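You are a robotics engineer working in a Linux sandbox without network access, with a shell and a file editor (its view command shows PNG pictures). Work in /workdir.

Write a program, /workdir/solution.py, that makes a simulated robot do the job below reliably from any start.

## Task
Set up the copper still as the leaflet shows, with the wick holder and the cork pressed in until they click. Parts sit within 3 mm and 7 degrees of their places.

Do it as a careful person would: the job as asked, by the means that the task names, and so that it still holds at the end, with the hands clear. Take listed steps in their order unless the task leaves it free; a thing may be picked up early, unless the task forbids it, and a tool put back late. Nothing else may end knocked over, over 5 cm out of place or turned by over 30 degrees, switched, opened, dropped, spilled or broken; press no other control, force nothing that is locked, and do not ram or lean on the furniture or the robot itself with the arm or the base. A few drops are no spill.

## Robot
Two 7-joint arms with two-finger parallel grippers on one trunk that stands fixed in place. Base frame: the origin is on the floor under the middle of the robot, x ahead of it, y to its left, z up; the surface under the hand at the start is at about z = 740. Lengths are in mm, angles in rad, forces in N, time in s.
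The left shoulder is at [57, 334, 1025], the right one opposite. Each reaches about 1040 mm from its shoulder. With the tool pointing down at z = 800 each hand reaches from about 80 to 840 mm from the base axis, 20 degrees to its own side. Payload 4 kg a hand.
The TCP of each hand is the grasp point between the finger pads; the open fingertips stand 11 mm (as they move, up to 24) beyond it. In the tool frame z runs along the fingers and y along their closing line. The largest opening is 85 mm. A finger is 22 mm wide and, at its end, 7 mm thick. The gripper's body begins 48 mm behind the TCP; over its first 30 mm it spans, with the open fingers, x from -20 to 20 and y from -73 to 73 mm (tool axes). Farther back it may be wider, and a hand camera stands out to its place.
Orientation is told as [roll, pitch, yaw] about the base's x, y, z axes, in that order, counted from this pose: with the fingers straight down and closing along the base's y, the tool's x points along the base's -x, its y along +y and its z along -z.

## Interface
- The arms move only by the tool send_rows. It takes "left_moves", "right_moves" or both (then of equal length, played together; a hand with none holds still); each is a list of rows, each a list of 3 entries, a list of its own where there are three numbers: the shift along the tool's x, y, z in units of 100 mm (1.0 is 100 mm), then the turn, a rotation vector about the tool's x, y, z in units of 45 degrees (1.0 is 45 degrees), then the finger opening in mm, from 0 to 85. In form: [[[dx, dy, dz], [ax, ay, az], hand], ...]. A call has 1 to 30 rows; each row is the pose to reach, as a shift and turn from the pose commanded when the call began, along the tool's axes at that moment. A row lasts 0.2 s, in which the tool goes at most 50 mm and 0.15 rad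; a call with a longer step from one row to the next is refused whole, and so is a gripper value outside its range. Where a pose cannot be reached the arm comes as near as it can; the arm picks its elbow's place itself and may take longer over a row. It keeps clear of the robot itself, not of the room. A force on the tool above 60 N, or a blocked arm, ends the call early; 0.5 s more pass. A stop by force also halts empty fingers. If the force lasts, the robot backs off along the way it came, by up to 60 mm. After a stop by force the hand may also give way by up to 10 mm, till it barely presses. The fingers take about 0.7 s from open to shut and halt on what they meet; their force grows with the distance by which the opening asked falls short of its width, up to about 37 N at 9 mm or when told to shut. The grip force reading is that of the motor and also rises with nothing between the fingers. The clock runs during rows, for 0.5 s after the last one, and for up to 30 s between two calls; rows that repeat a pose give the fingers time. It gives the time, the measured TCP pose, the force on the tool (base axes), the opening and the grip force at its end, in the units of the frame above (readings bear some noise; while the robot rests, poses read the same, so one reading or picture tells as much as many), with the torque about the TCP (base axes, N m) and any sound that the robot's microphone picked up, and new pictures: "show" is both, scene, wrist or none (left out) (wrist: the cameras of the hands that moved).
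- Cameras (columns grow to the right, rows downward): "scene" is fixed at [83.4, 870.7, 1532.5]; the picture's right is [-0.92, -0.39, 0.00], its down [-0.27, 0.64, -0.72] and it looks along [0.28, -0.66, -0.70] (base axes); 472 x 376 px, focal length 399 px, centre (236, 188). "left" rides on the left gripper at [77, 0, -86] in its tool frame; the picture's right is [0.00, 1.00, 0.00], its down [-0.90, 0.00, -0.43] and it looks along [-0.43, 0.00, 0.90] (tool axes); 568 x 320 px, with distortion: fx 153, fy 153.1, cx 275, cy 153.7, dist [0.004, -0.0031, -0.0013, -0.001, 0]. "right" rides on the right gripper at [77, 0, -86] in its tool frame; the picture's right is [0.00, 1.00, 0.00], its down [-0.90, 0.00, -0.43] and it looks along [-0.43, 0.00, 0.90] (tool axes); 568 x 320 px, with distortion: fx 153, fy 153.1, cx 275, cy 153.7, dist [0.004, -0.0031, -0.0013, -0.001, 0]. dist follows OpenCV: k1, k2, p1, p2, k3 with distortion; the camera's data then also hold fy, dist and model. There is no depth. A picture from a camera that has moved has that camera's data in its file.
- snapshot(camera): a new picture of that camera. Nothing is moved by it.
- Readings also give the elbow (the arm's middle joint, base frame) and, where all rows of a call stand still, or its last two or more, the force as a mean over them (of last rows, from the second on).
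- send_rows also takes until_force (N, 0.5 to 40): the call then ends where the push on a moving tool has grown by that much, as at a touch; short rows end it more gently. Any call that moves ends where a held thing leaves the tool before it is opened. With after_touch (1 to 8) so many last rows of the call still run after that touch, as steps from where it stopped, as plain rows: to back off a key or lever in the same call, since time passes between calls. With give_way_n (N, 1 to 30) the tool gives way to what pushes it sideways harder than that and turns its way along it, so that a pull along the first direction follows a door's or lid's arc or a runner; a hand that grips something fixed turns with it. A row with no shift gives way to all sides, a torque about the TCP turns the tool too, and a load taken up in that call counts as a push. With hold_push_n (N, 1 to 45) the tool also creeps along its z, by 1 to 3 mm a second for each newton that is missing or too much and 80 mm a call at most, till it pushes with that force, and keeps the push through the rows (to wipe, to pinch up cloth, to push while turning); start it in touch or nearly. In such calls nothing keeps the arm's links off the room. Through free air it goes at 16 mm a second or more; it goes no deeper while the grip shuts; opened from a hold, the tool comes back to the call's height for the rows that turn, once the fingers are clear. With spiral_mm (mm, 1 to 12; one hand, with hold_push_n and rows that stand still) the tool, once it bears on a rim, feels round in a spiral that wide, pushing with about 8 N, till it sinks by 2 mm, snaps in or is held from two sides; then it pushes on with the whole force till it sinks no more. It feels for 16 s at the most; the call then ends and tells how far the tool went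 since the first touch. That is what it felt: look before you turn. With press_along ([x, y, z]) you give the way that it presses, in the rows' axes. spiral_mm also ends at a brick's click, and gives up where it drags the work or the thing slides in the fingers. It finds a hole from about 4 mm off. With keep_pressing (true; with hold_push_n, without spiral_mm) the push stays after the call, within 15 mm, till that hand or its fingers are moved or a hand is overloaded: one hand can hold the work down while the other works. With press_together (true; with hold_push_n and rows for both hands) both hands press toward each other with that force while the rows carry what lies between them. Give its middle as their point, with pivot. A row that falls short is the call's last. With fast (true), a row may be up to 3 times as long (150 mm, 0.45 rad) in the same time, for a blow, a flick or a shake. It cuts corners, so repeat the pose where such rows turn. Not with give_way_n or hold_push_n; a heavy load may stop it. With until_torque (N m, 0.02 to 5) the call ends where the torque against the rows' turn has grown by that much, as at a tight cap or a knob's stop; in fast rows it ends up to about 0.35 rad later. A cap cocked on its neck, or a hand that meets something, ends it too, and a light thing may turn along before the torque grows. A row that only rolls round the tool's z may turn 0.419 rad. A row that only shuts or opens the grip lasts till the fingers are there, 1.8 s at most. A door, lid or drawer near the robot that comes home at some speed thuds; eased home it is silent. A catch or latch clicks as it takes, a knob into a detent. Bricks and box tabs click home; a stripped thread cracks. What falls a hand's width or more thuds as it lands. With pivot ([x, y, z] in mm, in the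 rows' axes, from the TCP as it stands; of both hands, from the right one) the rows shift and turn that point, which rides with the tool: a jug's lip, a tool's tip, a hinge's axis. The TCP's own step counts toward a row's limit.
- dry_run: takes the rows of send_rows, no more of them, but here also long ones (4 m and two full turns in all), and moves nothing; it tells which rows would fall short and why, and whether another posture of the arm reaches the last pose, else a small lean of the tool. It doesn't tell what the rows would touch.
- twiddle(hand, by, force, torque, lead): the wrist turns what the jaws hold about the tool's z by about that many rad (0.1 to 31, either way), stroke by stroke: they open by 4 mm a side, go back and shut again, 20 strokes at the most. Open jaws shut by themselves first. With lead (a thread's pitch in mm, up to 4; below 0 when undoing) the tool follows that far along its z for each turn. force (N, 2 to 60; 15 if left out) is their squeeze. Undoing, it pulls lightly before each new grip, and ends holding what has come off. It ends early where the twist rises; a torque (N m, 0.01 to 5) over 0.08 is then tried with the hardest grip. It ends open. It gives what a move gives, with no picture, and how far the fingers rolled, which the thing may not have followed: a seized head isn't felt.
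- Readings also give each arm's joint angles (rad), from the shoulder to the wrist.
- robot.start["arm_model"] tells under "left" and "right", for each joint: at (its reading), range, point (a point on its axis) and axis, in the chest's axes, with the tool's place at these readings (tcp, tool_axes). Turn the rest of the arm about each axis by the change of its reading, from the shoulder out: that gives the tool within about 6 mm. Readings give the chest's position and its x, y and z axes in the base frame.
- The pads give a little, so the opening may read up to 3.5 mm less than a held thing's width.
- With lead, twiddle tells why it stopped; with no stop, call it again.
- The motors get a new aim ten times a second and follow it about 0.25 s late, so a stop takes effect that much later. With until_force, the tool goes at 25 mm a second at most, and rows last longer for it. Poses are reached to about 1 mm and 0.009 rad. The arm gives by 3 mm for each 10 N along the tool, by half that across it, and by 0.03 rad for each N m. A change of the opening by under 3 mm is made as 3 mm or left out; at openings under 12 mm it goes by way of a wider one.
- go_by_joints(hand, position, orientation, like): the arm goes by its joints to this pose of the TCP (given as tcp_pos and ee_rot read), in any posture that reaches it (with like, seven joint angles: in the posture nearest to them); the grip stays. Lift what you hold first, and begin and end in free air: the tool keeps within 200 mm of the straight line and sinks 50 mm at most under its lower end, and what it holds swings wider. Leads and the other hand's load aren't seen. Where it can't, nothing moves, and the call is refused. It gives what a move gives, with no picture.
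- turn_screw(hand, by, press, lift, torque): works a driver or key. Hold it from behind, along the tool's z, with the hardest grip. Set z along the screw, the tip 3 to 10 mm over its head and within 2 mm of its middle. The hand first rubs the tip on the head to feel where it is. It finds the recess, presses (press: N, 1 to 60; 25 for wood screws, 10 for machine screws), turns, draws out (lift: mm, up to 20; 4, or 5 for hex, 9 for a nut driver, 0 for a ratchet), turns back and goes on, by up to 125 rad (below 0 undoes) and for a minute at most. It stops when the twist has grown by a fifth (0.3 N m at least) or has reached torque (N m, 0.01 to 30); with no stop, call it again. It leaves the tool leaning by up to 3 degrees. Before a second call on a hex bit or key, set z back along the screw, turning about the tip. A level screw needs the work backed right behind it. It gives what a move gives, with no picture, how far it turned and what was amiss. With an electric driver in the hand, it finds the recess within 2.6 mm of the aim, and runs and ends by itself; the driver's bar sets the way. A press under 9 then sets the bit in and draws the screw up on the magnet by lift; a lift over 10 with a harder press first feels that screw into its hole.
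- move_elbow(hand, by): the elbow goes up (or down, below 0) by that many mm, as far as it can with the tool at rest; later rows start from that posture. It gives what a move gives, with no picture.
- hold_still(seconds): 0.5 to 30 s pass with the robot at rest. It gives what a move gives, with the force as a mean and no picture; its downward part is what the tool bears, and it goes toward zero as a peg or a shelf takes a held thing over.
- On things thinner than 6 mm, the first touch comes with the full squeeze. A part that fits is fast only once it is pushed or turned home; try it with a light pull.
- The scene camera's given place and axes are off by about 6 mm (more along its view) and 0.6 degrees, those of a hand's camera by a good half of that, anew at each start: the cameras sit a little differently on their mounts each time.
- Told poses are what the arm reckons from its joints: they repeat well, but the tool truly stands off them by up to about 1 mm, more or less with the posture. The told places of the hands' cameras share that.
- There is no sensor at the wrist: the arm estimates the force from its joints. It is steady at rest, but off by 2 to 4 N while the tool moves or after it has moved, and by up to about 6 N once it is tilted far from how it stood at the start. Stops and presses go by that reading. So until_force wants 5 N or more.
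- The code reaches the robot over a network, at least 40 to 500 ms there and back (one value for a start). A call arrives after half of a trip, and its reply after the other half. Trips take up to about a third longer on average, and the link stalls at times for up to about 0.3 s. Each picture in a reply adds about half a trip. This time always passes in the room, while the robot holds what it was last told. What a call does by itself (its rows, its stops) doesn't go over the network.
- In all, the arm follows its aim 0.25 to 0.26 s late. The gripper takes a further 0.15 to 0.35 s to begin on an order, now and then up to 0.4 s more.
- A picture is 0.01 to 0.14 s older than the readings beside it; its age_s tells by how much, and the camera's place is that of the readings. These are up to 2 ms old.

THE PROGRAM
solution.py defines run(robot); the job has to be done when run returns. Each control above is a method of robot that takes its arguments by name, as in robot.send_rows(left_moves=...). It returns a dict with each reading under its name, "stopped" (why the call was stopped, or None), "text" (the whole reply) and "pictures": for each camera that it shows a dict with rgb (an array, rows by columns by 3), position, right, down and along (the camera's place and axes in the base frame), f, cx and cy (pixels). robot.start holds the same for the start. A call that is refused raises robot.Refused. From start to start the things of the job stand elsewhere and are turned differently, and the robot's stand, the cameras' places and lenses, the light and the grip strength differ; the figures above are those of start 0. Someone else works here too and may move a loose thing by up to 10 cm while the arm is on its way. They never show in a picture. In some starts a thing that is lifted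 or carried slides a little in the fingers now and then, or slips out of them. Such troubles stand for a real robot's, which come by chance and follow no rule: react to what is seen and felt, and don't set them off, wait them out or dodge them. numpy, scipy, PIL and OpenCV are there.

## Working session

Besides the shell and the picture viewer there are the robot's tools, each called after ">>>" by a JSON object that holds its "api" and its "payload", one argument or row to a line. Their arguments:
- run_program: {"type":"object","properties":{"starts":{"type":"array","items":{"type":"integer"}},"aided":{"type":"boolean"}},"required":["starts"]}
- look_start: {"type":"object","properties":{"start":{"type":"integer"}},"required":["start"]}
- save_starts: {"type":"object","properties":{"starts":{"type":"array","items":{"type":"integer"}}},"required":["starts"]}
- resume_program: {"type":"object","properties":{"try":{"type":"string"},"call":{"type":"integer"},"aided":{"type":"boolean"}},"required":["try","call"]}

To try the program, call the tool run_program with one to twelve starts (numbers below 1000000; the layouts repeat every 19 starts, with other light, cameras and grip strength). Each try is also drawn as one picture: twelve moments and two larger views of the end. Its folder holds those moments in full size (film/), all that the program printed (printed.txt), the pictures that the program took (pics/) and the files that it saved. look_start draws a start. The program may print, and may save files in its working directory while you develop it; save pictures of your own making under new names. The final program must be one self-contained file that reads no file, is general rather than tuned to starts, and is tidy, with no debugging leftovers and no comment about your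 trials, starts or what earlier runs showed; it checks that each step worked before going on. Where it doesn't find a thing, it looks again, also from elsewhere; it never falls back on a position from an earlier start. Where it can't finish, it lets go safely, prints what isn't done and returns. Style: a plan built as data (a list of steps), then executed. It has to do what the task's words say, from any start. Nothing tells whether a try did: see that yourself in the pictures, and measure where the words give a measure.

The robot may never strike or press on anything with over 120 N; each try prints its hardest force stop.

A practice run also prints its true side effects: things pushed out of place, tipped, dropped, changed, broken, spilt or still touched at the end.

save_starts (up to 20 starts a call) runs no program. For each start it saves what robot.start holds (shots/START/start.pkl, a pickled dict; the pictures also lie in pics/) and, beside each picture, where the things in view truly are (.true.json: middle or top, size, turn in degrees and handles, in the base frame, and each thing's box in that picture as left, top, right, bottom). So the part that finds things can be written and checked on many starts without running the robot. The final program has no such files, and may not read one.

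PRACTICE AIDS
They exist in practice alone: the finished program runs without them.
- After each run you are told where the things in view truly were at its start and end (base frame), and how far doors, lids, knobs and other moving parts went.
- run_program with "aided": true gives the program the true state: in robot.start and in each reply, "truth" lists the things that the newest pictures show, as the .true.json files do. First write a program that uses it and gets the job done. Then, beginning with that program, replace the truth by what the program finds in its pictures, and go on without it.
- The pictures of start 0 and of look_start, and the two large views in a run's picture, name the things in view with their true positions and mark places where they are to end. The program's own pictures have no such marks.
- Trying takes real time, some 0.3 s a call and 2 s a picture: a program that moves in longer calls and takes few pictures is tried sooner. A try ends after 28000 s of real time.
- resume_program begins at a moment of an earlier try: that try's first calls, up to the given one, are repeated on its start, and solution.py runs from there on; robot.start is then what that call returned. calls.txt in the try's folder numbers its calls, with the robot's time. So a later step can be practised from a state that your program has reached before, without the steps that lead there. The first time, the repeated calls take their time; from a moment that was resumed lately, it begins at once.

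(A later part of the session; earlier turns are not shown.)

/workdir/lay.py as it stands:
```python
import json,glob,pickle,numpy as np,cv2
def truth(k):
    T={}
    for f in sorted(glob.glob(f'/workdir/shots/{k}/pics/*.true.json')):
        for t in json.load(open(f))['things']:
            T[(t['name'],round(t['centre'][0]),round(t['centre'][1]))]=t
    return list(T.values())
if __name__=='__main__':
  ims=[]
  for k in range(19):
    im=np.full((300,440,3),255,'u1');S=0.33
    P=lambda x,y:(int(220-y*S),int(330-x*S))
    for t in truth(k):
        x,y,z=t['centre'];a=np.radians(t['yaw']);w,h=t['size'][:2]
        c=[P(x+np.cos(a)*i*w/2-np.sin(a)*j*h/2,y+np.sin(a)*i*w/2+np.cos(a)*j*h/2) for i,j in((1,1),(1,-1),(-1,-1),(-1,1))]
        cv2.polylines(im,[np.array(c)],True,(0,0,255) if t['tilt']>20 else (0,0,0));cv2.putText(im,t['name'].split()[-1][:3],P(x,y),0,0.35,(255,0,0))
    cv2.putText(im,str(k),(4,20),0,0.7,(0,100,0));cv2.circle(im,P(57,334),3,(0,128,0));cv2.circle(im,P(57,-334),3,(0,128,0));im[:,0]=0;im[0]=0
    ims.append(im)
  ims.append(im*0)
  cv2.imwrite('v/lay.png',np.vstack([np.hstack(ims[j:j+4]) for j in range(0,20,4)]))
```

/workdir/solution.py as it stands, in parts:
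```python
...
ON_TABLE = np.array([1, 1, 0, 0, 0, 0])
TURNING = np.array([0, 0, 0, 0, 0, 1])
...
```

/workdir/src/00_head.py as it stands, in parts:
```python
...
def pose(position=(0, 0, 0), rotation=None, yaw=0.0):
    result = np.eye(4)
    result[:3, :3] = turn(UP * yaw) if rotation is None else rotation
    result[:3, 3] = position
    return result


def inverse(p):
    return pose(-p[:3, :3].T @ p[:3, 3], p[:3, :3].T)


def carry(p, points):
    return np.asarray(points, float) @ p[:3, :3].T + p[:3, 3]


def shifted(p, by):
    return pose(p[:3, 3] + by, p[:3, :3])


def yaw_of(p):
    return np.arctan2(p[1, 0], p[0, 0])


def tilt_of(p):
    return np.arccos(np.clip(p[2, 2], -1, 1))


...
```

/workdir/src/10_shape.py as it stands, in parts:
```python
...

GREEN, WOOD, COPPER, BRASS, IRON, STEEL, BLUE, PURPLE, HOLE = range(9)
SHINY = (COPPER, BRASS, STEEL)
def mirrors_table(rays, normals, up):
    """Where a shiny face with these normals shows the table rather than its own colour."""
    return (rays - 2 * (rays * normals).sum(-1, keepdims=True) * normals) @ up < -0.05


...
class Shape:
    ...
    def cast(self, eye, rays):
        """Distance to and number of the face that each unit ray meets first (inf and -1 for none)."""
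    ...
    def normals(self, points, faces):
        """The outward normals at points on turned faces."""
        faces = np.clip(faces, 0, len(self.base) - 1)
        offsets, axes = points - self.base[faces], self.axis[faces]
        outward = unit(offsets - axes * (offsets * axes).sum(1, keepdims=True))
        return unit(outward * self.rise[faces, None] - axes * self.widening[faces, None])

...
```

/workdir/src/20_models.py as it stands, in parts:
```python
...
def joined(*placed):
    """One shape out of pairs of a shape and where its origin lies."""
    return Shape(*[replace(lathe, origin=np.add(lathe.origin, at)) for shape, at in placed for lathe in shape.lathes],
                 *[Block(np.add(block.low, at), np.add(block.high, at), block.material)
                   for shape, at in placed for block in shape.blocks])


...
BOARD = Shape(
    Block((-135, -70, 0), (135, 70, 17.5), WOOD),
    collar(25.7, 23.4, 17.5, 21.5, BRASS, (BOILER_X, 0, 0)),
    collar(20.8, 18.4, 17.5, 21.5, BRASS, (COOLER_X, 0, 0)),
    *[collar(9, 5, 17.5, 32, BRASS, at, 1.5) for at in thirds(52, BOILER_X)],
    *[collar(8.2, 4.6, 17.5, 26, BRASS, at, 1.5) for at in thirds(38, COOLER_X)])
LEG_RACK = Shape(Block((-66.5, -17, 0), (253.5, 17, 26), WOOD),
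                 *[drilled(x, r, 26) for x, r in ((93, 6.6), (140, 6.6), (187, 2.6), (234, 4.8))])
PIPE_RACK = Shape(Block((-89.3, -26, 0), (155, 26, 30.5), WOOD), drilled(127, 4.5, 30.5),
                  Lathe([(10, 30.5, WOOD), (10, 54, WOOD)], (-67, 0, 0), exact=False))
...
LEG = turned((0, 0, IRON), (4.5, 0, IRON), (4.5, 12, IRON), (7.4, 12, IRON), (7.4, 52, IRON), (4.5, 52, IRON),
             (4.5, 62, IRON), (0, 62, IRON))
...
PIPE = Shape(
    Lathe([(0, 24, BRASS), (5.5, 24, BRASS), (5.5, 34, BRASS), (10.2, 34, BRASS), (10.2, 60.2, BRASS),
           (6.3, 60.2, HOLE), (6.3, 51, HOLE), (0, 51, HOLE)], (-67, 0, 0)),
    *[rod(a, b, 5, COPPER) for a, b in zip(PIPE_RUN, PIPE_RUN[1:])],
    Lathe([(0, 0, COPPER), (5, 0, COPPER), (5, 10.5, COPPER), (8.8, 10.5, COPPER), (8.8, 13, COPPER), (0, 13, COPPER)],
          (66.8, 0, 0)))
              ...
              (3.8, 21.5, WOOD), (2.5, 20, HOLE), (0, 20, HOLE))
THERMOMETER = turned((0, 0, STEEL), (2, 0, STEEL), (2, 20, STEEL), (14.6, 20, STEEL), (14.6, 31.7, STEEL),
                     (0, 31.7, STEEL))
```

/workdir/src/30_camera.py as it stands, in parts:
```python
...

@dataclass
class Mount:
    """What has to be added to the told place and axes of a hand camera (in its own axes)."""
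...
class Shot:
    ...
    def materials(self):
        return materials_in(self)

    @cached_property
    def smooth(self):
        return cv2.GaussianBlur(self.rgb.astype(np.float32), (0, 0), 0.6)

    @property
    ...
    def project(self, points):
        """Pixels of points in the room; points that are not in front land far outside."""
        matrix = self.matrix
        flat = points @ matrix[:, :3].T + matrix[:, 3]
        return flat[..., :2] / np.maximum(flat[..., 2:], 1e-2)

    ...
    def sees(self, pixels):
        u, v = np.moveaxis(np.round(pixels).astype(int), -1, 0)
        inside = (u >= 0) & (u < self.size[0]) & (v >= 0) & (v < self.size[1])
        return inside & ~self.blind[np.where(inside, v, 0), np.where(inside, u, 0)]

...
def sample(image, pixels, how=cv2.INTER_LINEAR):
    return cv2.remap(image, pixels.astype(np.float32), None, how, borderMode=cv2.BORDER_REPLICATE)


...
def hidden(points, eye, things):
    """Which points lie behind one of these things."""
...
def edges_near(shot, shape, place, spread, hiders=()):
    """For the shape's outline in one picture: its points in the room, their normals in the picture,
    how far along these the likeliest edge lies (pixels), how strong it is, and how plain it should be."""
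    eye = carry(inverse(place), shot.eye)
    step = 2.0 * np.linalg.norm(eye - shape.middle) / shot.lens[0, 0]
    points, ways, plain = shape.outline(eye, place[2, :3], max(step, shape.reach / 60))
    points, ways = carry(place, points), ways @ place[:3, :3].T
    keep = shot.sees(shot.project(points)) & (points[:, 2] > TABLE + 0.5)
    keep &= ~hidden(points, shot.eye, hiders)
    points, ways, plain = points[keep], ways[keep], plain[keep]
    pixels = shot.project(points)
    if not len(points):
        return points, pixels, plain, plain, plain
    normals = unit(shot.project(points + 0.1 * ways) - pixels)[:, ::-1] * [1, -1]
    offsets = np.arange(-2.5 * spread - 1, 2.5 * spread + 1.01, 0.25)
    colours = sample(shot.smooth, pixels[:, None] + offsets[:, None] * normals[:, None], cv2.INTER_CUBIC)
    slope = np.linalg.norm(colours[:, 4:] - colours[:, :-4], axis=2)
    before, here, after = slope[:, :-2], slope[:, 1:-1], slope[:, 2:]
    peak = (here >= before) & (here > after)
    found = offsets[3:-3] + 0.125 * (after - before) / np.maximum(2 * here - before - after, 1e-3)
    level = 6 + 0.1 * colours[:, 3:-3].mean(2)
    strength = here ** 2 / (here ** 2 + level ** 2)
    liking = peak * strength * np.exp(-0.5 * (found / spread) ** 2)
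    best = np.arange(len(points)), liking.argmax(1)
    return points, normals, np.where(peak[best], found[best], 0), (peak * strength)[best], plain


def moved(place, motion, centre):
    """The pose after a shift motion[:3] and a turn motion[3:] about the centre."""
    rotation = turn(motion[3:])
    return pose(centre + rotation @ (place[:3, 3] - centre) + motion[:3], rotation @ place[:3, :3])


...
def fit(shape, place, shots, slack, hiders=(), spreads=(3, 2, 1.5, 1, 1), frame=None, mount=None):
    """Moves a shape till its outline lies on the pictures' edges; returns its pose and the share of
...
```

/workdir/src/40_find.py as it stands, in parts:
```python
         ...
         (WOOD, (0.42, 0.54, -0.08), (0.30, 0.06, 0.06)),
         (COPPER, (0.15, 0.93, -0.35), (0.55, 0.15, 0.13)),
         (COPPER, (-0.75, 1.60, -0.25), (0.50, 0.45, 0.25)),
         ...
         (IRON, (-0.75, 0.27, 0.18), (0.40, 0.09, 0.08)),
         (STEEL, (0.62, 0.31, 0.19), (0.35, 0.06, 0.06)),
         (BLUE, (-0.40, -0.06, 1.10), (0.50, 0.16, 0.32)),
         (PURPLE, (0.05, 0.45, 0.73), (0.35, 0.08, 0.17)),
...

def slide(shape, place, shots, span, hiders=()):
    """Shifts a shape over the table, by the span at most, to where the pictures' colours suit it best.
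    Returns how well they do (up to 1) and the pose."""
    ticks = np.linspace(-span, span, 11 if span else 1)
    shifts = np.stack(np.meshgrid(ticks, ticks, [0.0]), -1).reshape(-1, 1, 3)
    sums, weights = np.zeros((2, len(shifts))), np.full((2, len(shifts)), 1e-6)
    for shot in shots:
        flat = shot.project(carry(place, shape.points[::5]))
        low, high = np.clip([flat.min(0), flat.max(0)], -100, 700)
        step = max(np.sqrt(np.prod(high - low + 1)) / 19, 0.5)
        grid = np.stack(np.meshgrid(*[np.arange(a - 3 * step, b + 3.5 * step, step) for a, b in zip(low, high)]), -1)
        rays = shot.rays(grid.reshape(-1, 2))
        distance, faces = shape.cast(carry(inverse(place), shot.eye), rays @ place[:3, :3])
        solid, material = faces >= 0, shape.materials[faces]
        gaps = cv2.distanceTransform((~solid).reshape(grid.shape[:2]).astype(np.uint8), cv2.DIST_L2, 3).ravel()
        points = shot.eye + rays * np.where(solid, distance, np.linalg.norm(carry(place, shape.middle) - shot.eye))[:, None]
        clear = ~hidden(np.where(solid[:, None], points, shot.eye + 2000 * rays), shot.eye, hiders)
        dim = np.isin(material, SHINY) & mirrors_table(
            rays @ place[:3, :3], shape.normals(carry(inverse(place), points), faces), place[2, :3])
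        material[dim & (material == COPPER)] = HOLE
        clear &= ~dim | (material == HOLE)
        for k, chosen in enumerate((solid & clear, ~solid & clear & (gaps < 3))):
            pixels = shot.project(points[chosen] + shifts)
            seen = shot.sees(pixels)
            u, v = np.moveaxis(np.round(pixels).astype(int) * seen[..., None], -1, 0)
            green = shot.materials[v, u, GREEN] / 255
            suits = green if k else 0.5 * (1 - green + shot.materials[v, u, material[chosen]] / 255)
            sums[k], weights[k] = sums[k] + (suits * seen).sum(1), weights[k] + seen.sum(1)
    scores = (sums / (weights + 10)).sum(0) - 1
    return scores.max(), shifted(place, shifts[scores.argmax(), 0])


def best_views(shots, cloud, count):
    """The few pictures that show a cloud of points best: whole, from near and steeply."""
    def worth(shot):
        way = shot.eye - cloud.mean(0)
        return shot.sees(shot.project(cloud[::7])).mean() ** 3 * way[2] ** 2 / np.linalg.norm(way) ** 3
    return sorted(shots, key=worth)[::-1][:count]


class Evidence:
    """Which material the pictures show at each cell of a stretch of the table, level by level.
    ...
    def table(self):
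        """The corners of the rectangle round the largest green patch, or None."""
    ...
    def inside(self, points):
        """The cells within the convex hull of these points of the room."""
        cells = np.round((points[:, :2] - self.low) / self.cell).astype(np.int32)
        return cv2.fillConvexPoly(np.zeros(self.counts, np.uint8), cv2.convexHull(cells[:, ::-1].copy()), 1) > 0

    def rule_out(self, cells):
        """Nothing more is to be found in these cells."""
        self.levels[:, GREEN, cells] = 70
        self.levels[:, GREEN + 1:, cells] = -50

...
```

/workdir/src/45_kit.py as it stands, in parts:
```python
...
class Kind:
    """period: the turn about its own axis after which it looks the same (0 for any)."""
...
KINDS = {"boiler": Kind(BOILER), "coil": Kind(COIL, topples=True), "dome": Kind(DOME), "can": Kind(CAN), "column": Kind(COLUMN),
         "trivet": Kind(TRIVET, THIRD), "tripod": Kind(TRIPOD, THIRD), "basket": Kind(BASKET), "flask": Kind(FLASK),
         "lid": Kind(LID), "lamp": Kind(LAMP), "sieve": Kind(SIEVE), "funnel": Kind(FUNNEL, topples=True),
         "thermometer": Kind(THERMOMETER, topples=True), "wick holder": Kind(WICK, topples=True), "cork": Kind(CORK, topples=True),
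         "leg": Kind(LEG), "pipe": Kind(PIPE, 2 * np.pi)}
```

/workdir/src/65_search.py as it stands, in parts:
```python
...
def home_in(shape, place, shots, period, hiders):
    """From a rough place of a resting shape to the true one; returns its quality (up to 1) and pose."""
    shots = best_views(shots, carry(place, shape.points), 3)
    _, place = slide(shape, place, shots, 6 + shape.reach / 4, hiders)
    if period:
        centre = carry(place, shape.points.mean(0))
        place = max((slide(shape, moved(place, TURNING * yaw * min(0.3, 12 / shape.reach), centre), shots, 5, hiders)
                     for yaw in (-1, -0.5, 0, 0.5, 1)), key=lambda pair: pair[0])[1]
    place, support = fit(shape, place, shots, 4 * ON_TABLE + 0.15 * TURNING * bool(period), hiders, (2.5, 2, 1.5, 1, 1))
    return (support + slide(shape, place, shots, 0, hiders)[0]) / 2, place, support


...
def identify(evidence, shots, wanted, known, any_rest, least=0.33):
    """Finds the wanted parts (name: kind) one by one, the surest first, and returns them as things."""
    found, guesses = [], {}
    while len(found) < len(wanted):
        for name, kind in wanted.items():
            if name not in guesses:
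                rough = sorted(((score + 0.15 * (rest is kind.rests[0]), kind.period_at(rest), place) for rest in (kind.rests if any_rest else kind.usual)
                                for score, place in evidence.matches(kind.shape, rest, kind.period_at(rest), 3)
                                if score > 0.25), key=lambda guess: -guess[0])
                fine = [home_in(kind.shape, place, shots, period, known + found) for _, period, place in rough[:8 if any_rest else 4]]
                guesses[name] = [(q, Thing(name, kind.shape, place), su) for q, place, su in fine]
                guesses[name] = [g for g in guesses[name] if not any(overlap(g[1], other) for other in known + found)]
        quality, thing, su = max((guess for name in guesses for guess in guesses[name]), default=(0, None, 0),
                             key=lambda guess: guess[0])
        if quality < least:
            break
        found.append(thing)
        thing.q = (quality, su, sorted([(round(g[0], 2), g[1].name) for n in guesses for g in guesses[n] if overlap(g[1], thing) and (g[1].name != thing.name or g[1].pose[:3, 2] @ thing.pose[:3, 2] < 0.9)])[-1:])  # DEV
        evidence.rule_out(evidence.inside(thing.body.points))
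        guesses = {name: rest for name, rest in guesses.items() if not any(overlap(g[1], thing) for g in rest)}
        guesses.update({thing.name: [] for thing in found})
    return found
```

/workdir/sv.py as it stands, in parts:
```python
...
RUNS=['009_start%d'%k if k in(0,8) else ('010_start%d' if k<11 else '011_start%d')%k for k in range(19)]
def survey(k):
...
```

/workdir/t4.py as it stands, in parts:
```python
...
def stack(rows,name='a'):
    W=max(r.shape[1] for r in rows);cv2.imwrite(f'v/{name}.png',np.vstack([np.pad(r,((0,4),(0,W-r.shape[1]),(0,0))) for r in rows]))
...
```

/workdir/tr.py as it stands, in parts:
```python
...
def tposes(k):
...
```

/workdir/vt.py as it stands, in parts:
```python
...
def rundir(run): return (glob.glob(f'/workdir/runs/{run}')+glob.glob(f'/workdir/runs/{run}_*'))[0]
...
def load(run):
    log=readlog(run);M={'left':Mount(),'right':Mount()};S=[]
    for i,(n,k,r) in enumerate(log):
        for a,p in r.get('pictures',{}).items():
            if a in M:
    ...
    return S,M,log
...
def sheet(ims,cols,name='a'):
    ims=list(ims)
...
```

View /workdir/v/a.png

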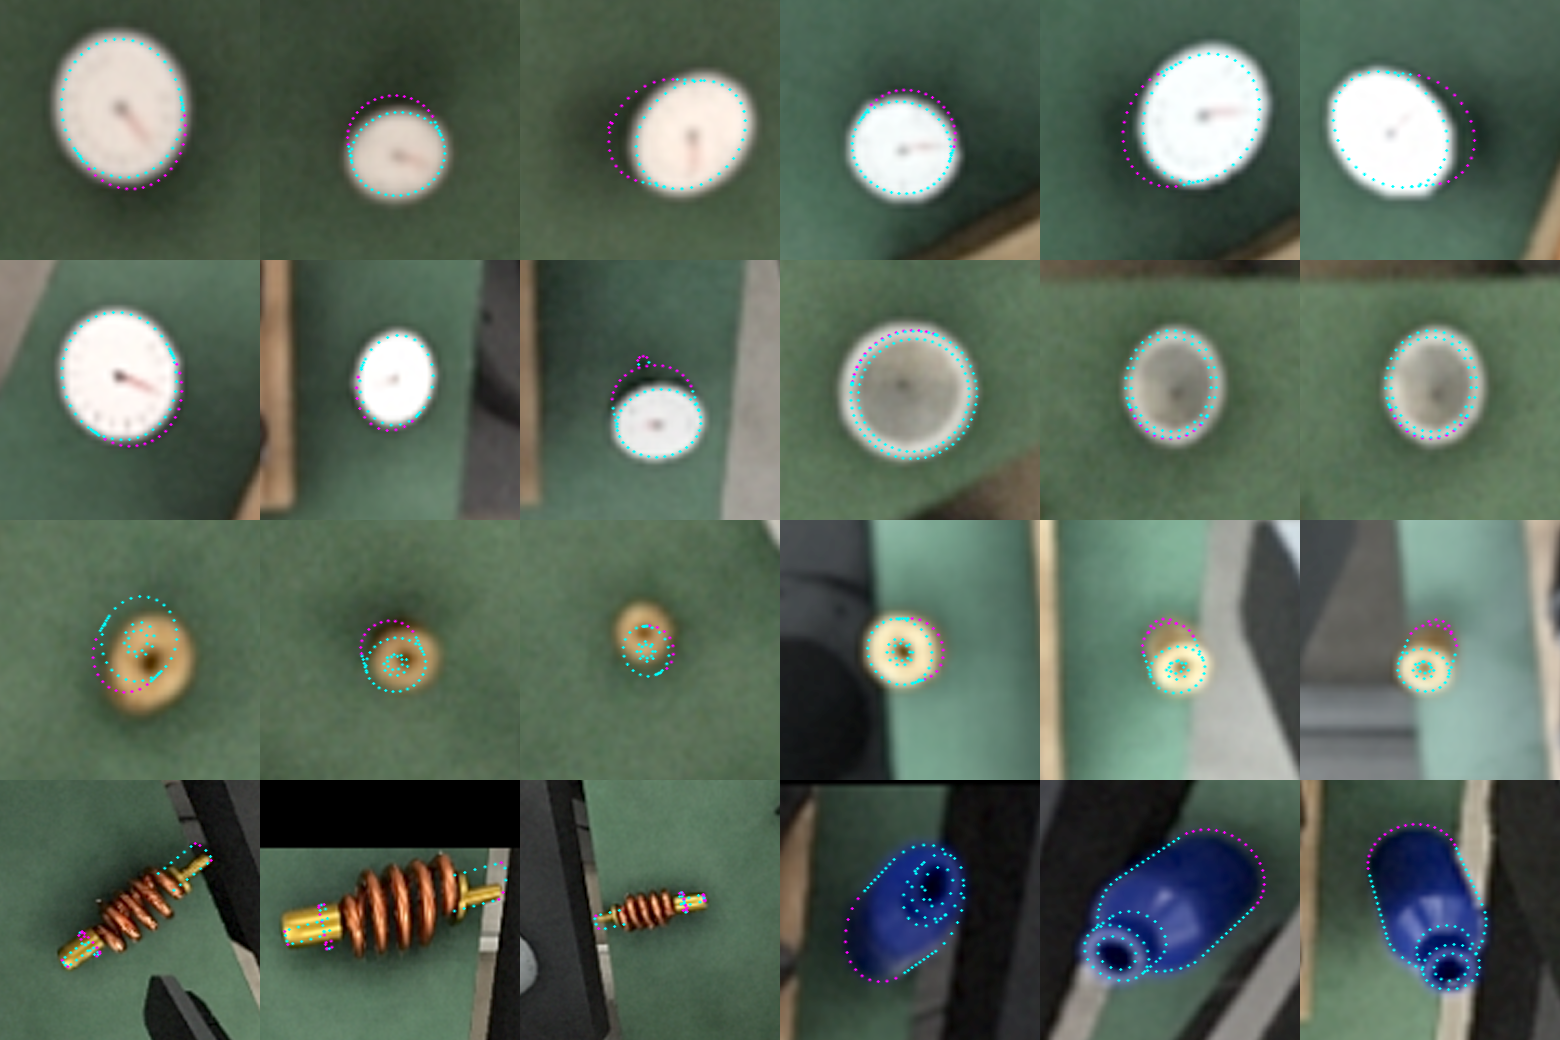

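```bash
cd /workdir && python3 - <<'E'
p='src/30_camera.py';s=open(p).read()
s=s.replace('''    def smooth(self):
        return cv2.GaussianBlur(self.rgb.astype(np.float32), (0, 0), 0.6)
''','''    def light(self):
        """The picture in amounts of light, in which a blurred edge lies where the sharp one does."""
        return cv2.GaussianBlur((self.rgb.astype(np.float32) / 255) ** GAMMA, (0, 0), 0.6)
''')
s=s.replace("colours = sample(shot.smooth,","colours = sample(shot.light,")
s=s.replace("    level = 6 + 0.1 * colours[:, 3:-3].mean(2)\n","""    grey = np.maximum(colours[:, 3:-3].mean(2), 0.004)
    level = GAMMA * grey * (0.1 + 0.024 * grey ** (-1 / GAMMA))
""")
s=s.replace("@dataclass\nclass Mount:","GAMMA = 2.2\n\n\n@dataclass\nclass Mount:")
open(p,'w').write(s)
E
cat > t12.py <<'E'
import vt
from sv import *
from tr import tposes
for g in (1.0,1.6,2.2):
    vt.GAMMA=g;E=[];Z=[];SU=[]
    for k in range(19):
        S,room,log=survey(k);T=tposes(k)[0][2];e=[]
        for a in ('left','right'):
            C=[s for s in S if s.tag=='cal' and s.arm==a]
            p,su=fit(BOARD,room.things['board'].pose,C,10*ON_TABLE+.05*TURNING,mount=C[0].mount,spreads=(3,2,1.5,1,1,.7));SU.append(su)
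            # free z after the fit by scan views
            C2=best_views([s for s in S if s.tag=='scan' and s.arm==a],carry(p,BOARD.points),3)
            p2,su2=fit(BOARD,p,C2,[3,3,3,0,0,.01],spreads=(2,1.5,1,1));Z.append(p2[2,3]-740)
            e+=list(p[:2,3]-T[:2,3])
        E.append(e)
    print(g,'xy sd',np.std(E,0),'z mean/sd',np.mean(Z).round(2),np.std(Z).round(2),'support',np.mean(SU).round(2),np.min(SU).round(2));print(np.round(Z,1))
E
python3 t12.py
```

```text
1.0 xy sd [0.47 0.64 0.74 0.99] z mean/sd 0.19 0.29 support 0.77 0.65
[ 0.3 -0.   0.   0.1 -0.1 -0.6  0.4  0.5  0.   0.   0.3  0.1  0.2  0.   0.2  0.2  0.3 -0.1  0.4  0.1  0.6 -0.4  0.   0.8  0.4 -0.   0.5  0.4  0.2  0.4 -0.3
  0.4  0.   0.1  0.6  0.5  0.6  0.3]
1.6 xy sd [0.47 0.64 0.73 1.  ] z mean/sd 0.42 0.28 support 0.78 0.66
[ 0.5  0.2  0.3  0.5  0.3 -0.2  0.7  0.7  0.   0.1  0.6  0.3  0.5  0.3  0.2  0.4  0.5 -0.   0.6  0.3  0.7 -0.2  0.1  0.9  0.7  0.3  0.8  0.7  0.4  0.6  0.
  0.7  0.4  0.2  0.8  0.7  0.8  0.4]
2.2 xy sd [0.47 0.64 0.73 1.  ] z mean/sd 0.58 0.29 support 0.77 0.67
[ 0.7  0.3  0.6  0.9  0.6  0.2  1.   0.7  0.1  0.3  0.7  0.4  0.8  0.6  0.3  0.6  0.6  0.1  0.8  0.4  0.7 -0.   0.1  0.8  1.   0.6  0.9  0.8  0.6  0.7  0.1
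  0.9  0.6  0.3  0.9  0.9  1.   0.6]
```

```bash
cd /workdir && python3 - <<'E'
p='src/65_search.py';s=open(p).read()
s=s.replace('''        place = max((slide(shape, moved(place, TURNING * yaw * min(0.3, 12 / shape.reach), centre), shots, 5, hiders)
                     for yaw in (-1, -0.5, 0, 0.5, 1)), key=lambda pair: pair[0])[1]
''','''        place = max((slide(shape, moved(place, TURNING * yaw * min(0.3, 12 / shape.reach), centre), shots, 5, hiders)
                     for yaw in (-1, -0.5, 0, 0.5, 1)), key=lambda pair: pair[0])[1]
''')
s=s.replace('''                fine = [home_in(kind.shape, place, shots, period, known + found) for _, period, place in rough[:8 if any_rest else 4]]
''','''                fine = [home_in(kind.shape, moved(place, TURNING * flip, carry(place, kind.shape.middle)), shots, period, known + found)
                        for _, period, place in rough[:8 if any_rest else 4] for flip in (0, np.pi)[:1 + (period > 6)]]
''')
open(p,'w').write(s)
E
sed -i 's/17\.5/18/g' src/20_models.py; rm runs/*/room2.pkl
(timeout 570 python3 t10.py 0 1 2 3 4 6 7 8 9 10 > o1.txt 2>&1 & timeout 570 python3 t10.py 5 11 12 13 14 15 16 17 18 > o2.txt 2>&1; wait); cat o1.txt o2.txt
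```

```text
0 18 s 16 leg rack 0.53/0.40, pipe rack 0.66/0.60, funn 0.69, ther 0.65, lid 0.65, dome 0.64, lamp 0.62, boil 0.61, bask 0.60, can 0.58, trip 0.57, siev 0.51, triv 0.45, wick 0.45/0.35wic t90, colu 0.42, coil 0.53 t90, cork 0.41/0.31cor, flas 0.35
1 17 s 15 leg rack 0.55/0.42, pipe rack 0.59/0.48, siev 0.59, funn 0.56 D3, lamp 0.55, lid 0.53, boil 0.53, dome 0.52, colu 0.46, ther 0.45, can 0.45, bask 0.44, triv 0.44, coil 0.43/0.33coi t90, wick 0.39/0.34wic t90, flas 0.39, trip 0.38
2 18 s 15 leg rack 0.62/0.41, pipe rack 0.60/0.58, lid 0.61, dome 0.61, lamp 0.61, siev 0.58, boil 0.57, funn 0.56 D344, flas 0.54, bask 0.54, trip 0.51, triv 0.46, colu 0.44, wick 0.42/0.41wic t90, coil 0.42/0.32coi t90, can 0.46, ther 0.38/0.33the
3 20 s 16 leg rack 0.59/0.46, pipe rack 0.58/0.50, funn 0.65, lid 0.63, siev 0.62, trip 0.56, boil 0.54 D3, lamp 0.54, dome 0.53, ther 0.52, bask 0.51, can 0.51, flas 0.49, coil 0.48 t90, colu 0.47, triv 0.47, wick 0.45/0.35wic t90, cork 0.39
4 17 s 15 leg rack 0.55/0.47, pipe rack 0.60/0.52, lamp 0.64, funn 0.63, lid 0.62, siev 0.61, boil 0.61, dome 0.60, ther 0.57, colu 0.51, triv 0.50, trip 0.48, coil 0.46 t90, bask 0.45, flas 0.45, wick 0.44/0.42wic t90, cork 0.38/0.29cor
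6 17 s 11 leg rack -0.03/-0.03, pipe rack 0.65/0.65, siev 0.54, funn 0.53, boil 0.52, lamp 0.52, dome 0.51, trip 0.51, flas 0.50, can 0.49, bask 0.45, triv 0.42, wick 0.36/0.36wic t90
7 18 s 15 leg rack 0.63/0.59, pipe rack 0.61/0.50, lamp 0.66, boil 0.65, siev 0.65, dome 0.64, funn 0.62, lid 0.61, bask 0.60, flas 0.54, trip 0.53, wick 0.52 t90, triv 0.52, can 0.51, colu 0.52, cork 0.41, coil 0.40/0.28coi t90
8 20 s 15 leg rack 0.60/0.59, pipe rack 0.62/0.61, siev 0.68, boil 0.65, dome 0.64, bask 0.60, lamp 0.60, lid 0.58, can 0.54, flas 0.54, trip 0.53, coil 0.53 t90, funn 0.49/0.44the, colu 0.49, wick 0.44/0.39wic t90, triv 0.37, ther 0.36/0.26the t58
9 17 s 15 leg rack 0.59/0.48, pipe rack 0.61/0.56, siev 0.65, boil 0.60, dome 0.60, ther 0.57, coil 0.57 t90, lid 0.56, bask 0.55, flas 0.54, lamp 0.53, funn 0.52, triv 0.48, colu 0.44, trip 0.43, wick 0.41/0.4wic t90, can 0.34
10 21 s 16 leg rack 0.53/0.39, pipe rack 0.63/0.49, siev 0.63, lamp 0.61, lid 0.60, bask 0.60, boil 0.60, can 0.58, dome 0.57, ther 0.55/0.55fun, flas 0.55, triv 0.53, funn 0.53, coil 0.51 t90, colu 0.50, trip 0.44, cork 0.44, wick 0.37/0.3wic t90
5 19 s 15 leg rack 0.63/0.58, pipe rack 0.63/0.51, funn 0.70, dome 0.64, lid 0.63, lamp 0.63, siev 0.60 D4, flas 0.59, boil 0.58, bask 0.56, can 0.55, wick 0.53 t90, coil 0.49 t90, triv 0.49, colu 0.49, trip 0.42, cork 0.34/0.26cor
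11 18 s 15 leg rack 0.55/0.47, pipe rack 0.67/0.67, siev 0.63, dome 0.63, funn 0.61 D369, lamp 0.61, lid 0.60, boil 0.60, flas 0.59, bask 0.58, can 0.55, coil 0.54 t90, trip 0.52, wick 0.48/0.42wic t90, triv 0.47, colu 0.47, ther 0.42/0.33the
12 17 s 16 leg rack 0.59/0.44, pipe rack 0.60/0.57, dome 0.62, lamp 0.61, funn 0.60/0.53the D142, siev 0.58, lid 0.58, boil 0.55, bask 0.53, coil 0.49 t90, can 0.47, colu 0.49, wick 0.46/0.41wic t90, triv 0.46, ther 0.45/0.35the, trip 0.45, flas 0.44, cork 0.42
13 19 s 14 leg rack 0.56/0.49, pipe rack 0.56/0.44, dome 0.63, siev 0.62, lamp 0.61, lid 0.57, boil 0.56, bask 0.56, funn 0.51, trip 0.50, colu 0.48, flas 0.46, triv 0.46, coil 0.41 t90 D3, cork 0.39, wick 0.36/0.36wic t90
14 19 s 15 leg rack 0.62/0.51, pipe rack 0.60/0.44, funn 0.69, lid 0.66, siev 0.65, dome 0.65, lamp 0.65, ther 0.61, boil 0.60, bask 0.57, can 0.55, flas 0.51, trip 0.50, coil 0.49/0.41coi t90, triv 0.48, colu 0.48, wick 0.44/0.36wic t90
15 19 s 16 leg rack 0.55/0.42, pipe rack 0.62/0.50, siev 0.65, lid 0.64, boil 0.62, dome 0.62, bask 0.57, trip 0.54, colu 0.50, flas 0.50, funn 0.48/0.39the, coil 0.47 t90, can 0.52, triv 0.46, lamp 0.46, wick 0.46 t90, ther 0.37/0.3the t58, cork 0.34/0.25cor
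16 20 s 14 leg rack 0.59/0.47, pipe rack 0.48/0.45, siev 0.60, lamp 0.58, dome 0.56, lid 0.56, boil 0.55, funn 0.54 D4, bask 0.52, colu 0.47, triv 0.45, flas 0.45, wick 0.44/0.42wic t90, can 0.43, coil 0.42 t90, trip 0.35
17 17 s 16 leg rack 0.62/0.45, pipe rack 0.53/0.52, siev 0.69, dome 0.67, funn 0.66, lid 0.64, boil 0.60, bask 0.57, lamp 0.57, trip 0.55, ther 0.55 t58, wick 0.54 t90, colu 0.52, flas 0.52, coil 0.50 t90, triv 0.48, can 0.48, cork 0.34/0.24cor
18 18 s 15 leg rack 0.53/0.49, pipe rack 0.65/0.64, siev 0.67, lid 0.67, funn 0.64, boil 0.63, dome 0.62, lamp 0.60, bask 0.59, ther 0.57, flas 0.54, trip 0.51, colu 0.50, triv 0.46, can 0.45, coil 0.44 t90, wick 0.53/0.46wic t90
```

```bash
cd /workdir && cat > t11.py <<'E'
from sv import *
pal=np.array([(60,130,60),(110,160,210),(40,80,200),(30,210,230),(70,70,70),(230,230,230),(220,80,20),(200,60,160),(0,0,0)])
ims=[]
for k,n,xy in [(1,'thermometer',(364,-334)),(2,'thermometer',(702,-197)),(11,'thermometer',(287,243)),(16,'funnel',(387,-217)),(16,'cork',(437,-285)),(2,'cork',(311.5,100)),(4,'can',(477,-326)),(0,'flask',(217,224)),(16,'tripod',(558,-165)),(9,'can',(365,-494)),(0,'wick',(304,269)),(18,'column',(448,278))]:
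    S,room,log=survey(k);S=[s for s in S if s.tag in('cal','scan')]
    pl=pose((*xy,740));sh=KINDS[n if n!='wick' else 'cork'].shape
    for s in best_views(S,carry(pl,sh.points),2):
        c=s.project(carry(pl,sh.middle));z=60 if sh.reach<35 else 120;kk=200/z;A=np.array([[kk,0,100-kk*c[0]],[0,kk,100-kk*c[1]]])
        ims+=[cv2.warpAffine(s.rgb[...,::-1],A,(200,200),flags=0),cv2.warpAffine(np.clip(s.materials/255.@pal+(1-s.materials.sum(2)/255.)[...,None]*[255,0,255],0,255).astype('u1'),A,(200,200),flags=0)]
sheet(ims,8)
E
python3 t11.py
```

```text
(no output)
```

View /workdir/v/a.png

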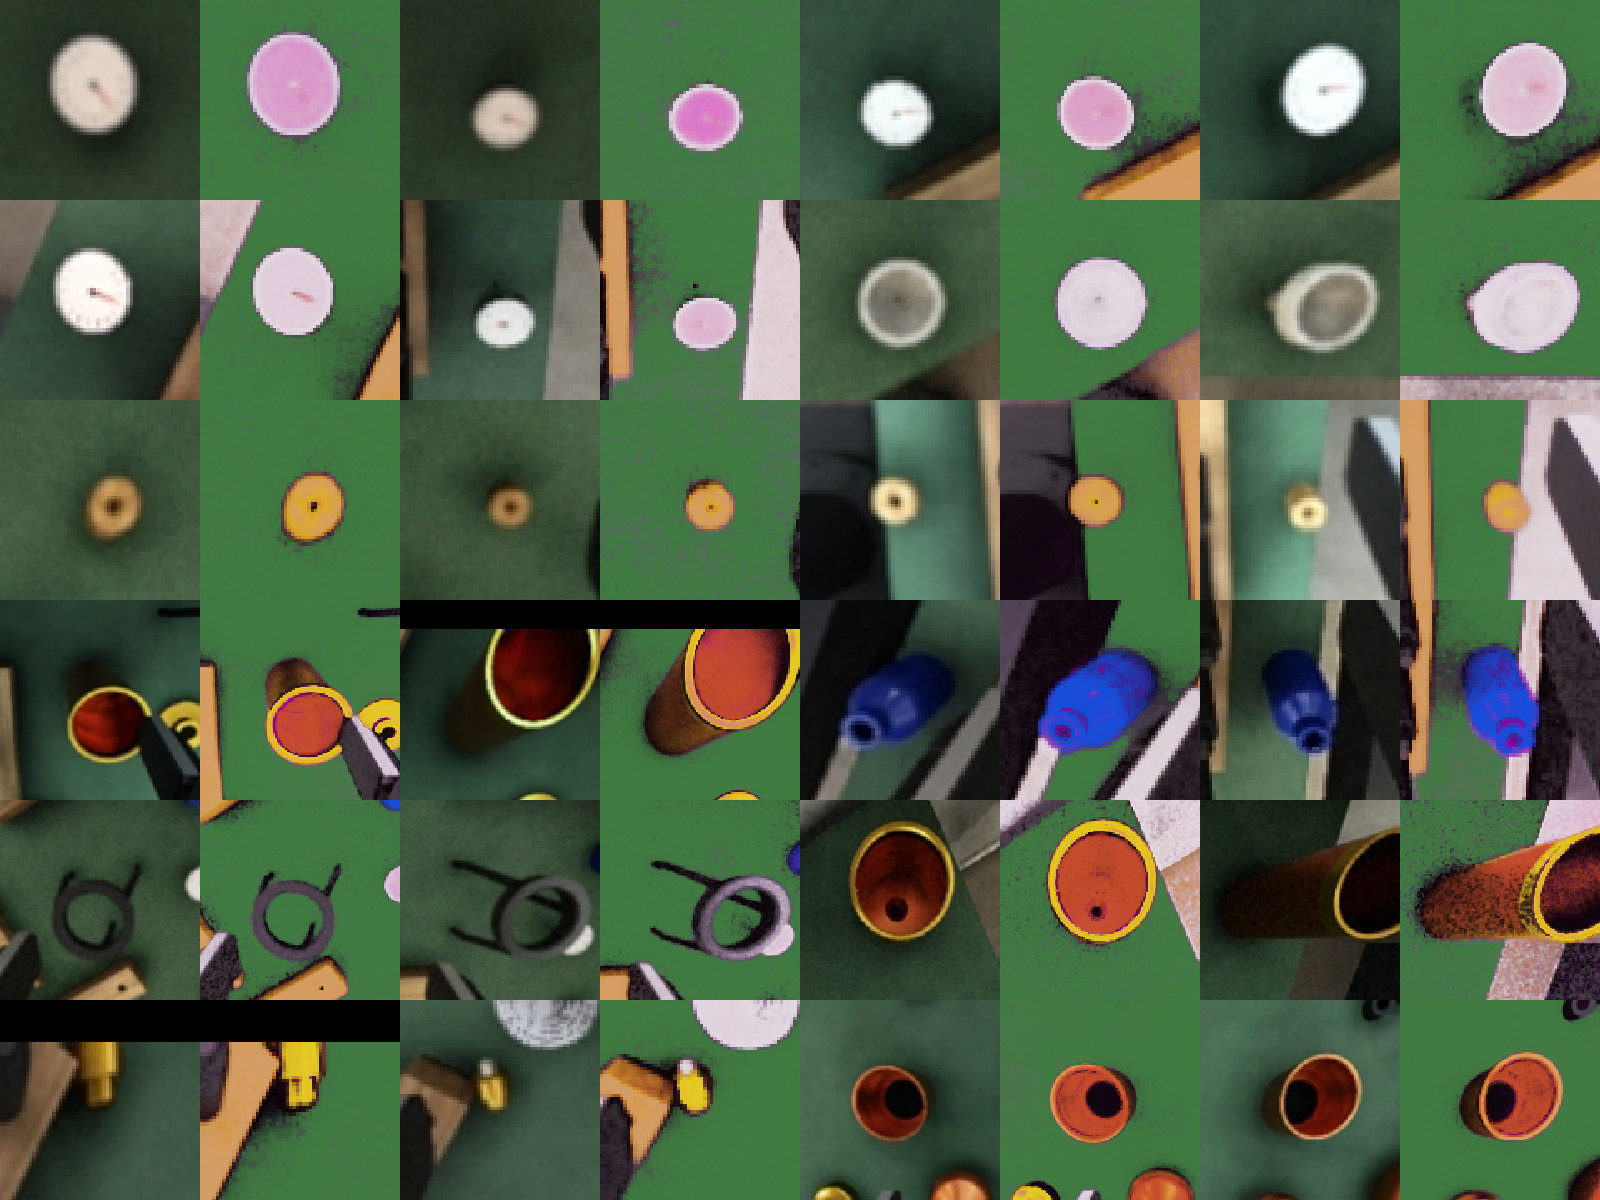

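```bash
cd /workdir && cat > t13.py <<'E'
from sv import *
def tint(shot):
    logs=np.log(shot.rgb.astype(np.float32)+6);r,g,b=np.moveaxis(logs,-1,0);tb=(g-r>.12)&(g-b>.08)&~shot.blind
    logs-=np.median(logs[tb],axis=0);return logs@np.array([[1/3,1,0],[1/3,-1,-1],[1/3,0,1]])
R={}
for k in range(19):
    S,room,log=survey(k);S=[s for s in S if s.tag in('cal','scan')];P=pickle.load(open(rundir(RUNS[k])+'/parts.pkl','rb'))
    for n,r,z,ok in (('cork',6.5,21.5,(0,3,4,5,7,10,12,13,15)),('thermometer',9,31.7,(0,1,3,4,9,14,18)),('funnel',9,20,(0,1,3,4,5,7,9,14,18)),('sieve',15,2,range(19))):
        if k in ok and n in P:
            for s in best_views(S,carry(P[n],KINDS[n].shape.points),3):
                a=np.arange(12)*np.pi/6;px=np.round(s.project(carry(P[n],np.c_[r*np.cos(a),r*np.sin(a),z+0*a]))).astype(int)
                if s.sees(px).all(): R.setdefault(n,[]).append(np.median(tint(s)[px[:,1],px[:,0]],0))
for n,v in R.items(): print(n,np.mean(v,0),np.std(v,0),np.min(v,0),np.max(v,0))
E
python3 t13.py; python3 - <<'E'
from sv import *
S,room,log=survey(6);print(room.things['leaflet'].pose[:3,3],np.degrees(yaw_of(room.things['leaflet'].pose)),room.table, S[0].mount.fix[:3,3],S[1].mount.fix[:3,3])
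sheet([cv2.resize(s.rgb[...,::-1],None,fx=.7,fy=.7) for s in S if s.tag=='scan'][:16],4)
E
```

```text
cork [ 0.72  0.51 -0.16] [0.12 0.06 0.03] [ 0.49  0.42 -0.24] [ 0.93  0.58 -0.11]
thermometer [1.32 0.33 0.26] [0.18 0.03 0.03] [1.03 0.27 0.21] [1.77 0.39 0.32]
funnel [0.64 0.31 0.22] [0.16 0.02 0.02] [0.29 0.27 0.19] [0.91 0.34 0.25]
sieve [0.74 0.31 0.23] [0.2  0.02 0.03] [0.3  0.26 0.16] [1.37 0.41 0.29]
[751.79 -43.92 750.  ] -4.323179468223474 [[ 300. -574.]
 [ 996. -574.]
 [ 996.  620.]
 [ 300.  620.]] [ 0.61 -1.76 -7.27] [ 6.08  3.6  -6.23]
```

View /workdir/v/a.png

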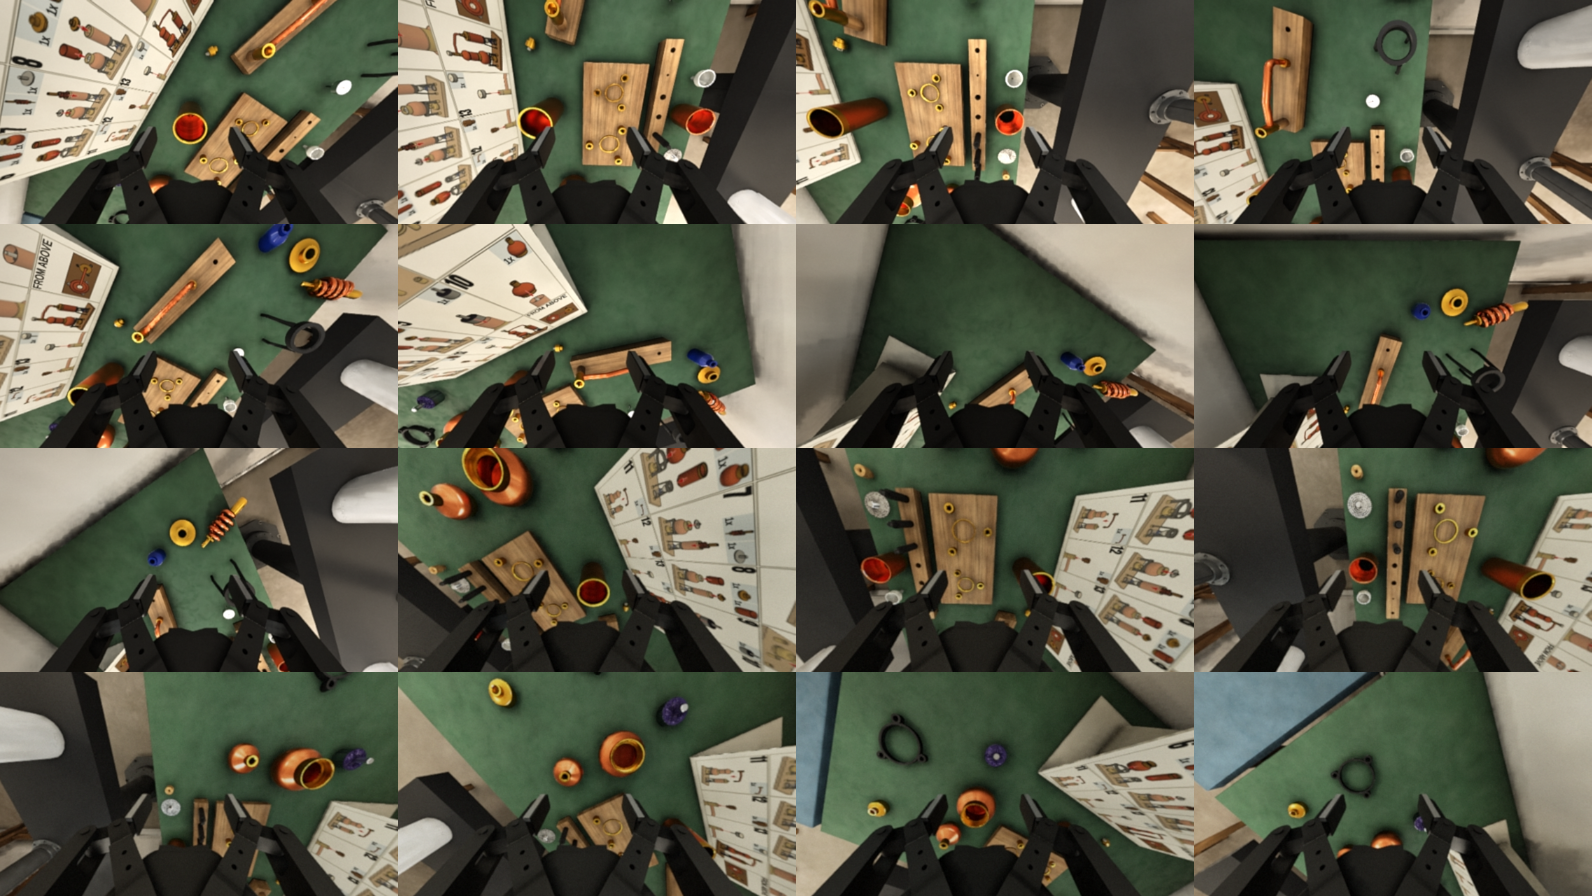

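```bash
cd /workdir && python3 - <<'E'
p='src/10_shape.py';s=open(p).read()
s=s.replace("GREEN, WOOD, COPPER, BRASS, IRON, STEEL, BLUE, PURPLE, HOLE = range(9)","GREEN, WOOD, COPPER, BRASS, IRON, STEEL, WHITE, BLUE, PURPLE, HOLE = range(10)")
open(p,'w').write(s)
p='src/20_models.py';s=open(p).read()
s=s.replace("(14.6, 31.7, STEEL),\n                     (0, 31.7, STEEL))","(14.6, 31.7, WHITE),\n                     (0, 31.7, WHITE))")
open(p,'w').write(s)
p='src/40_find.py';s=open(p).read()
s=s.replace('''         (COPPER, (0.15,''','''         (WOOD, (0.70, 0.51, -0.17), (0.22, 0.07, 0.05)),
         (COPPER, (0.15,''')
s=s.replace('''         (STEEL, (0.62, 0.31, 0.19), (0.35, 0.06, 0.06)),
''','''         (STEEL, (0.62, 0.31, 0.21), (0.35, 0.06, 0.06)),
         (WHITE, (1.38, 0.33, 0.26), (0.27, 0.06, 0.06)),
''')
a=s.index("def slide(");b=s.index("def best_views")
s=s[:a]+'''def slide(shape, place, shots, span, hiders=()):
    """Shifts a shape over the table, by the span at most, to where the pictures' colours suit it best:
    its own within its outline, others round it.  Returns how well they do (up to 1) and the pose."""
    ticks = np.linspace(-span, span, 11 if span else 1)
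    shifts = np.stack(np.meshgrid(ticks, ticks, [0.0]), -1).reshape(-1, 1, 3)
    sums, weights = np.zeros((2, len(shifts))), np.full((2, len(shifts)), 8.0)
    for shot in shots:
        flat = shot.project(carry(place, shape.points[::5]))
        low, high = np.clip([flat.min(0), flat.max(0)], -100, 700)
        step = max(np.sqrt(np.prod(high - low + 1)) / 19, 1)
        rim = 1.4 * step + 3
        grid = np.stack(np.meshgrid(*[np.arange(a - rim, b + rim + 1, step) for a, b in zip(low, high)]), -1)
        rays = shot.rays(grid.reshape(-1, 2))
        distance, faces = shape.cast(carry(inverse(place), shot.eye), rays @ place[:3, :3])
        solid, material = faces >= 0, shape.materials[faces]
        gaps = step * cv2.distanceTransform((~solid).reshape(grid.shape[:2]).astype(np.uint8), cv2.DIST_L2, 3).ravel()
        points = shot.eye + rays * np.where(solid, distance, np.linalg.norm(carry(place, shape.middle) - shot.eye))[:, None]
        clear = ~hidden(np.where(solid[:, None], points, shot.eye + 2000 * rays), shot.eye, hiders)
        clear &= (material != STEEL) | ~mirrors_table(
            rays @ place[:3, :3], shape.normals(carry(inverse(place), points), faces), place[2, :3])
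        own = np.setdiff1d(material, (-1, HOLE))
        for k, chosen in enumerate((clear & solid, clear & (gaps > 2.2) & (gaps < rim))):
            pixels = shot.project(points[chosen] + shifts)
            seen = shot.sees(pixels)
            u, v = np.moveaxis(np.round(pixels).astype(int) * seen[..., None], -1, 0)
            shown = shot.materials[v, u] / np.float32(255)
            if k:
                suits = 0.6 * shown[..., GREEN] + 0.4 * (1 - shown[..., own].sum(2))
            else:
                suits = 0.4 * (1 - shown[..., GREEN]) + 0.6 * shown[:, np.arange(chosen.sum()), material[chosen]]
            sums[k], weights[k] = sums[k] + (suits * seen).sum(1), weights[k] + seen.sum(1)
    scores = (sums / weights).sum(0) - 1
    return scores.max(), shifted(place, shifts[scores.argmax(), 0])


'''+s[b:]
open(p,'w').write(s)
p='src/45_kit.py';s=open(p).read()
s+='''LEGS_AT, PIPE_AT = [(x, 0, 14) for x in (-47, 0, 47)], (0, 0, 21)
RACKS = {"leg rack": Kind(joined((LEG_RACK, (0, 0, 0)), *[(LEG, at) for at in LEGS_AT]), 2 * np.pi),
         "pipe rack": Kind(joined((PIPE_RACK, (0, 0, 0)), (PIPE, PIPE_AT)), 2 * np.pi)}
'''
open(p,'w').write(s)
p='src/65_search.py';s=open(p).read()
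s=s.replace("g[1].pose[:3, 2] @ thing.pose[:3, 2] < 0.9)","g[1].pose[:3, 2] @ thing.pose[:3, 2] < 0.9 or 'rack' in thing.name and g[1].pose[:3, 0] @ thing.pose[:3, 0] < 0.9)")
open(p,'w').write(s)
E
cat > t10.py <<'E'
from sv import *
from tr import tposes
for k in map(int,sys.argv[1:]):
    S,room,log=survey(k);t=time.time();S=[s for s in S if s.tag in('cal','scan')]
    ev=Evidence(S,room.table.min(0),room.table.max(0),2.5,100,[th.body.points for th in room.things.values()])
    for th in room.things.values(): ev.rule_out(ev.inside(th.body.points))
    known=list(room.things.values());txt=[]
    F=identify(ev,S,RACKS,known,False)
    F+=identify(ev,S,{n:kd for n,kd in KINDS.items() if n not in('leg','pipe')},known+F,False)
    T={n:p for n,sh,p in tposes(k)}
    for th in F:
        d=np.linalg.norm(th.middle[:2]-carry(T[th.name],th.shape.middle)[:2]) if th.name in T else 0
        x=(f"/{th.q[2][0][0]}{th.q[2][0][1][:3]}" if th.q[2] and th.q[2][0][0]>th.q[0]-.07 else '')+(f" t{np.degrees(tilt_of(th.pose)):.0f}" if tilt_of(th.pose)>.1 and th.name not in('coil','wick holder') else '')+(f" D{d:.0f}" if d>4 and th.name not in('trivet','tripod') or d>20 else '')
        if x or th.q[0]<.48: txt.append(f"{th.name[:4]} {th.q[0]:.2f}"+x)
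    print(k,round(time.time()-t),'s',', '.join(txt),'MISSING',set(KINDS)-{'leg','pipe'}-{th.name for th in F},flush=True)
    pickle.dump({th.name:th.pose for th in known+F},open(rundir(RUNS[k])+'/parts.pkl','wb'))
E
cat > all10.sh <<'E'
(timeout 570 python3 t10.py 0 1 2 3 4 5 6 7 8 9 > o1.txt 2>&1 & timeout 570 python3 t10.py 10 11 12 13 14 15 16 17 18 > o2.txt 2>&1; wait); cat o1.txt o2.txt
E
bash all10.sh
```

```text
0 17 s wick 0.56/0.51wic, triv 0.45 MISSING set()
1 21 s pipe 0.56/0.5pip, wick 0.55/0.52wic, coil 0.47, triv 0.42, can 0.39, trip 0.38 MISSING set()
2 21 s wick 0.62/0.59wic, triv 0.45, coil 0.45, can 0.45 MISSING set()
3 19 s wick 0.53/0.51wic, triv 0.44 MISSING set()
4 19 s pipe 0.53/0.48pip, wick 0.61/0.55wic, trip 0.48 MISSING {'can'}
5 19 s triv 0.48, trip 0.44 MISSING {'thermometer'}
6 21 s colu 0.47, coil 0.46, triv 0.41 MISSING set()
7 21 s can 0.45, coil 0.45 MISSING {'funnel'}
8 20 s wick 0.62/0.59wic, triv 0.37 MISSING {'thermometer'}
9 20 s triv 0.47, trip 0.46, can 0.41 MISSING set()
10 22 s trip 0.46 MISSING {'thermometer'}
11 19 s cork 0.50 t90, triv 0.45 MISSING set()
12 20 s can 0.46, trip 0.45, triv 0.44 MISSING set()
13 21 s wick 0.59/0.55wic, coil 0.45, triv 0.43 MISSING {'can'}
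14 21 s triv 0.47 MISSING set()
15 18 s triv 0.46, ther 0.38/0.32the t58 MISSING set()
16 21 s funn 0.63 D4, coil 0.46, can 0.44, triv 0.42, trip 0.33 MISSING set()
17 23 s coil 0.47, triv 0.44 MISSING {'thermometer'}
18 19 s triv 0.45 MISSING set()
```

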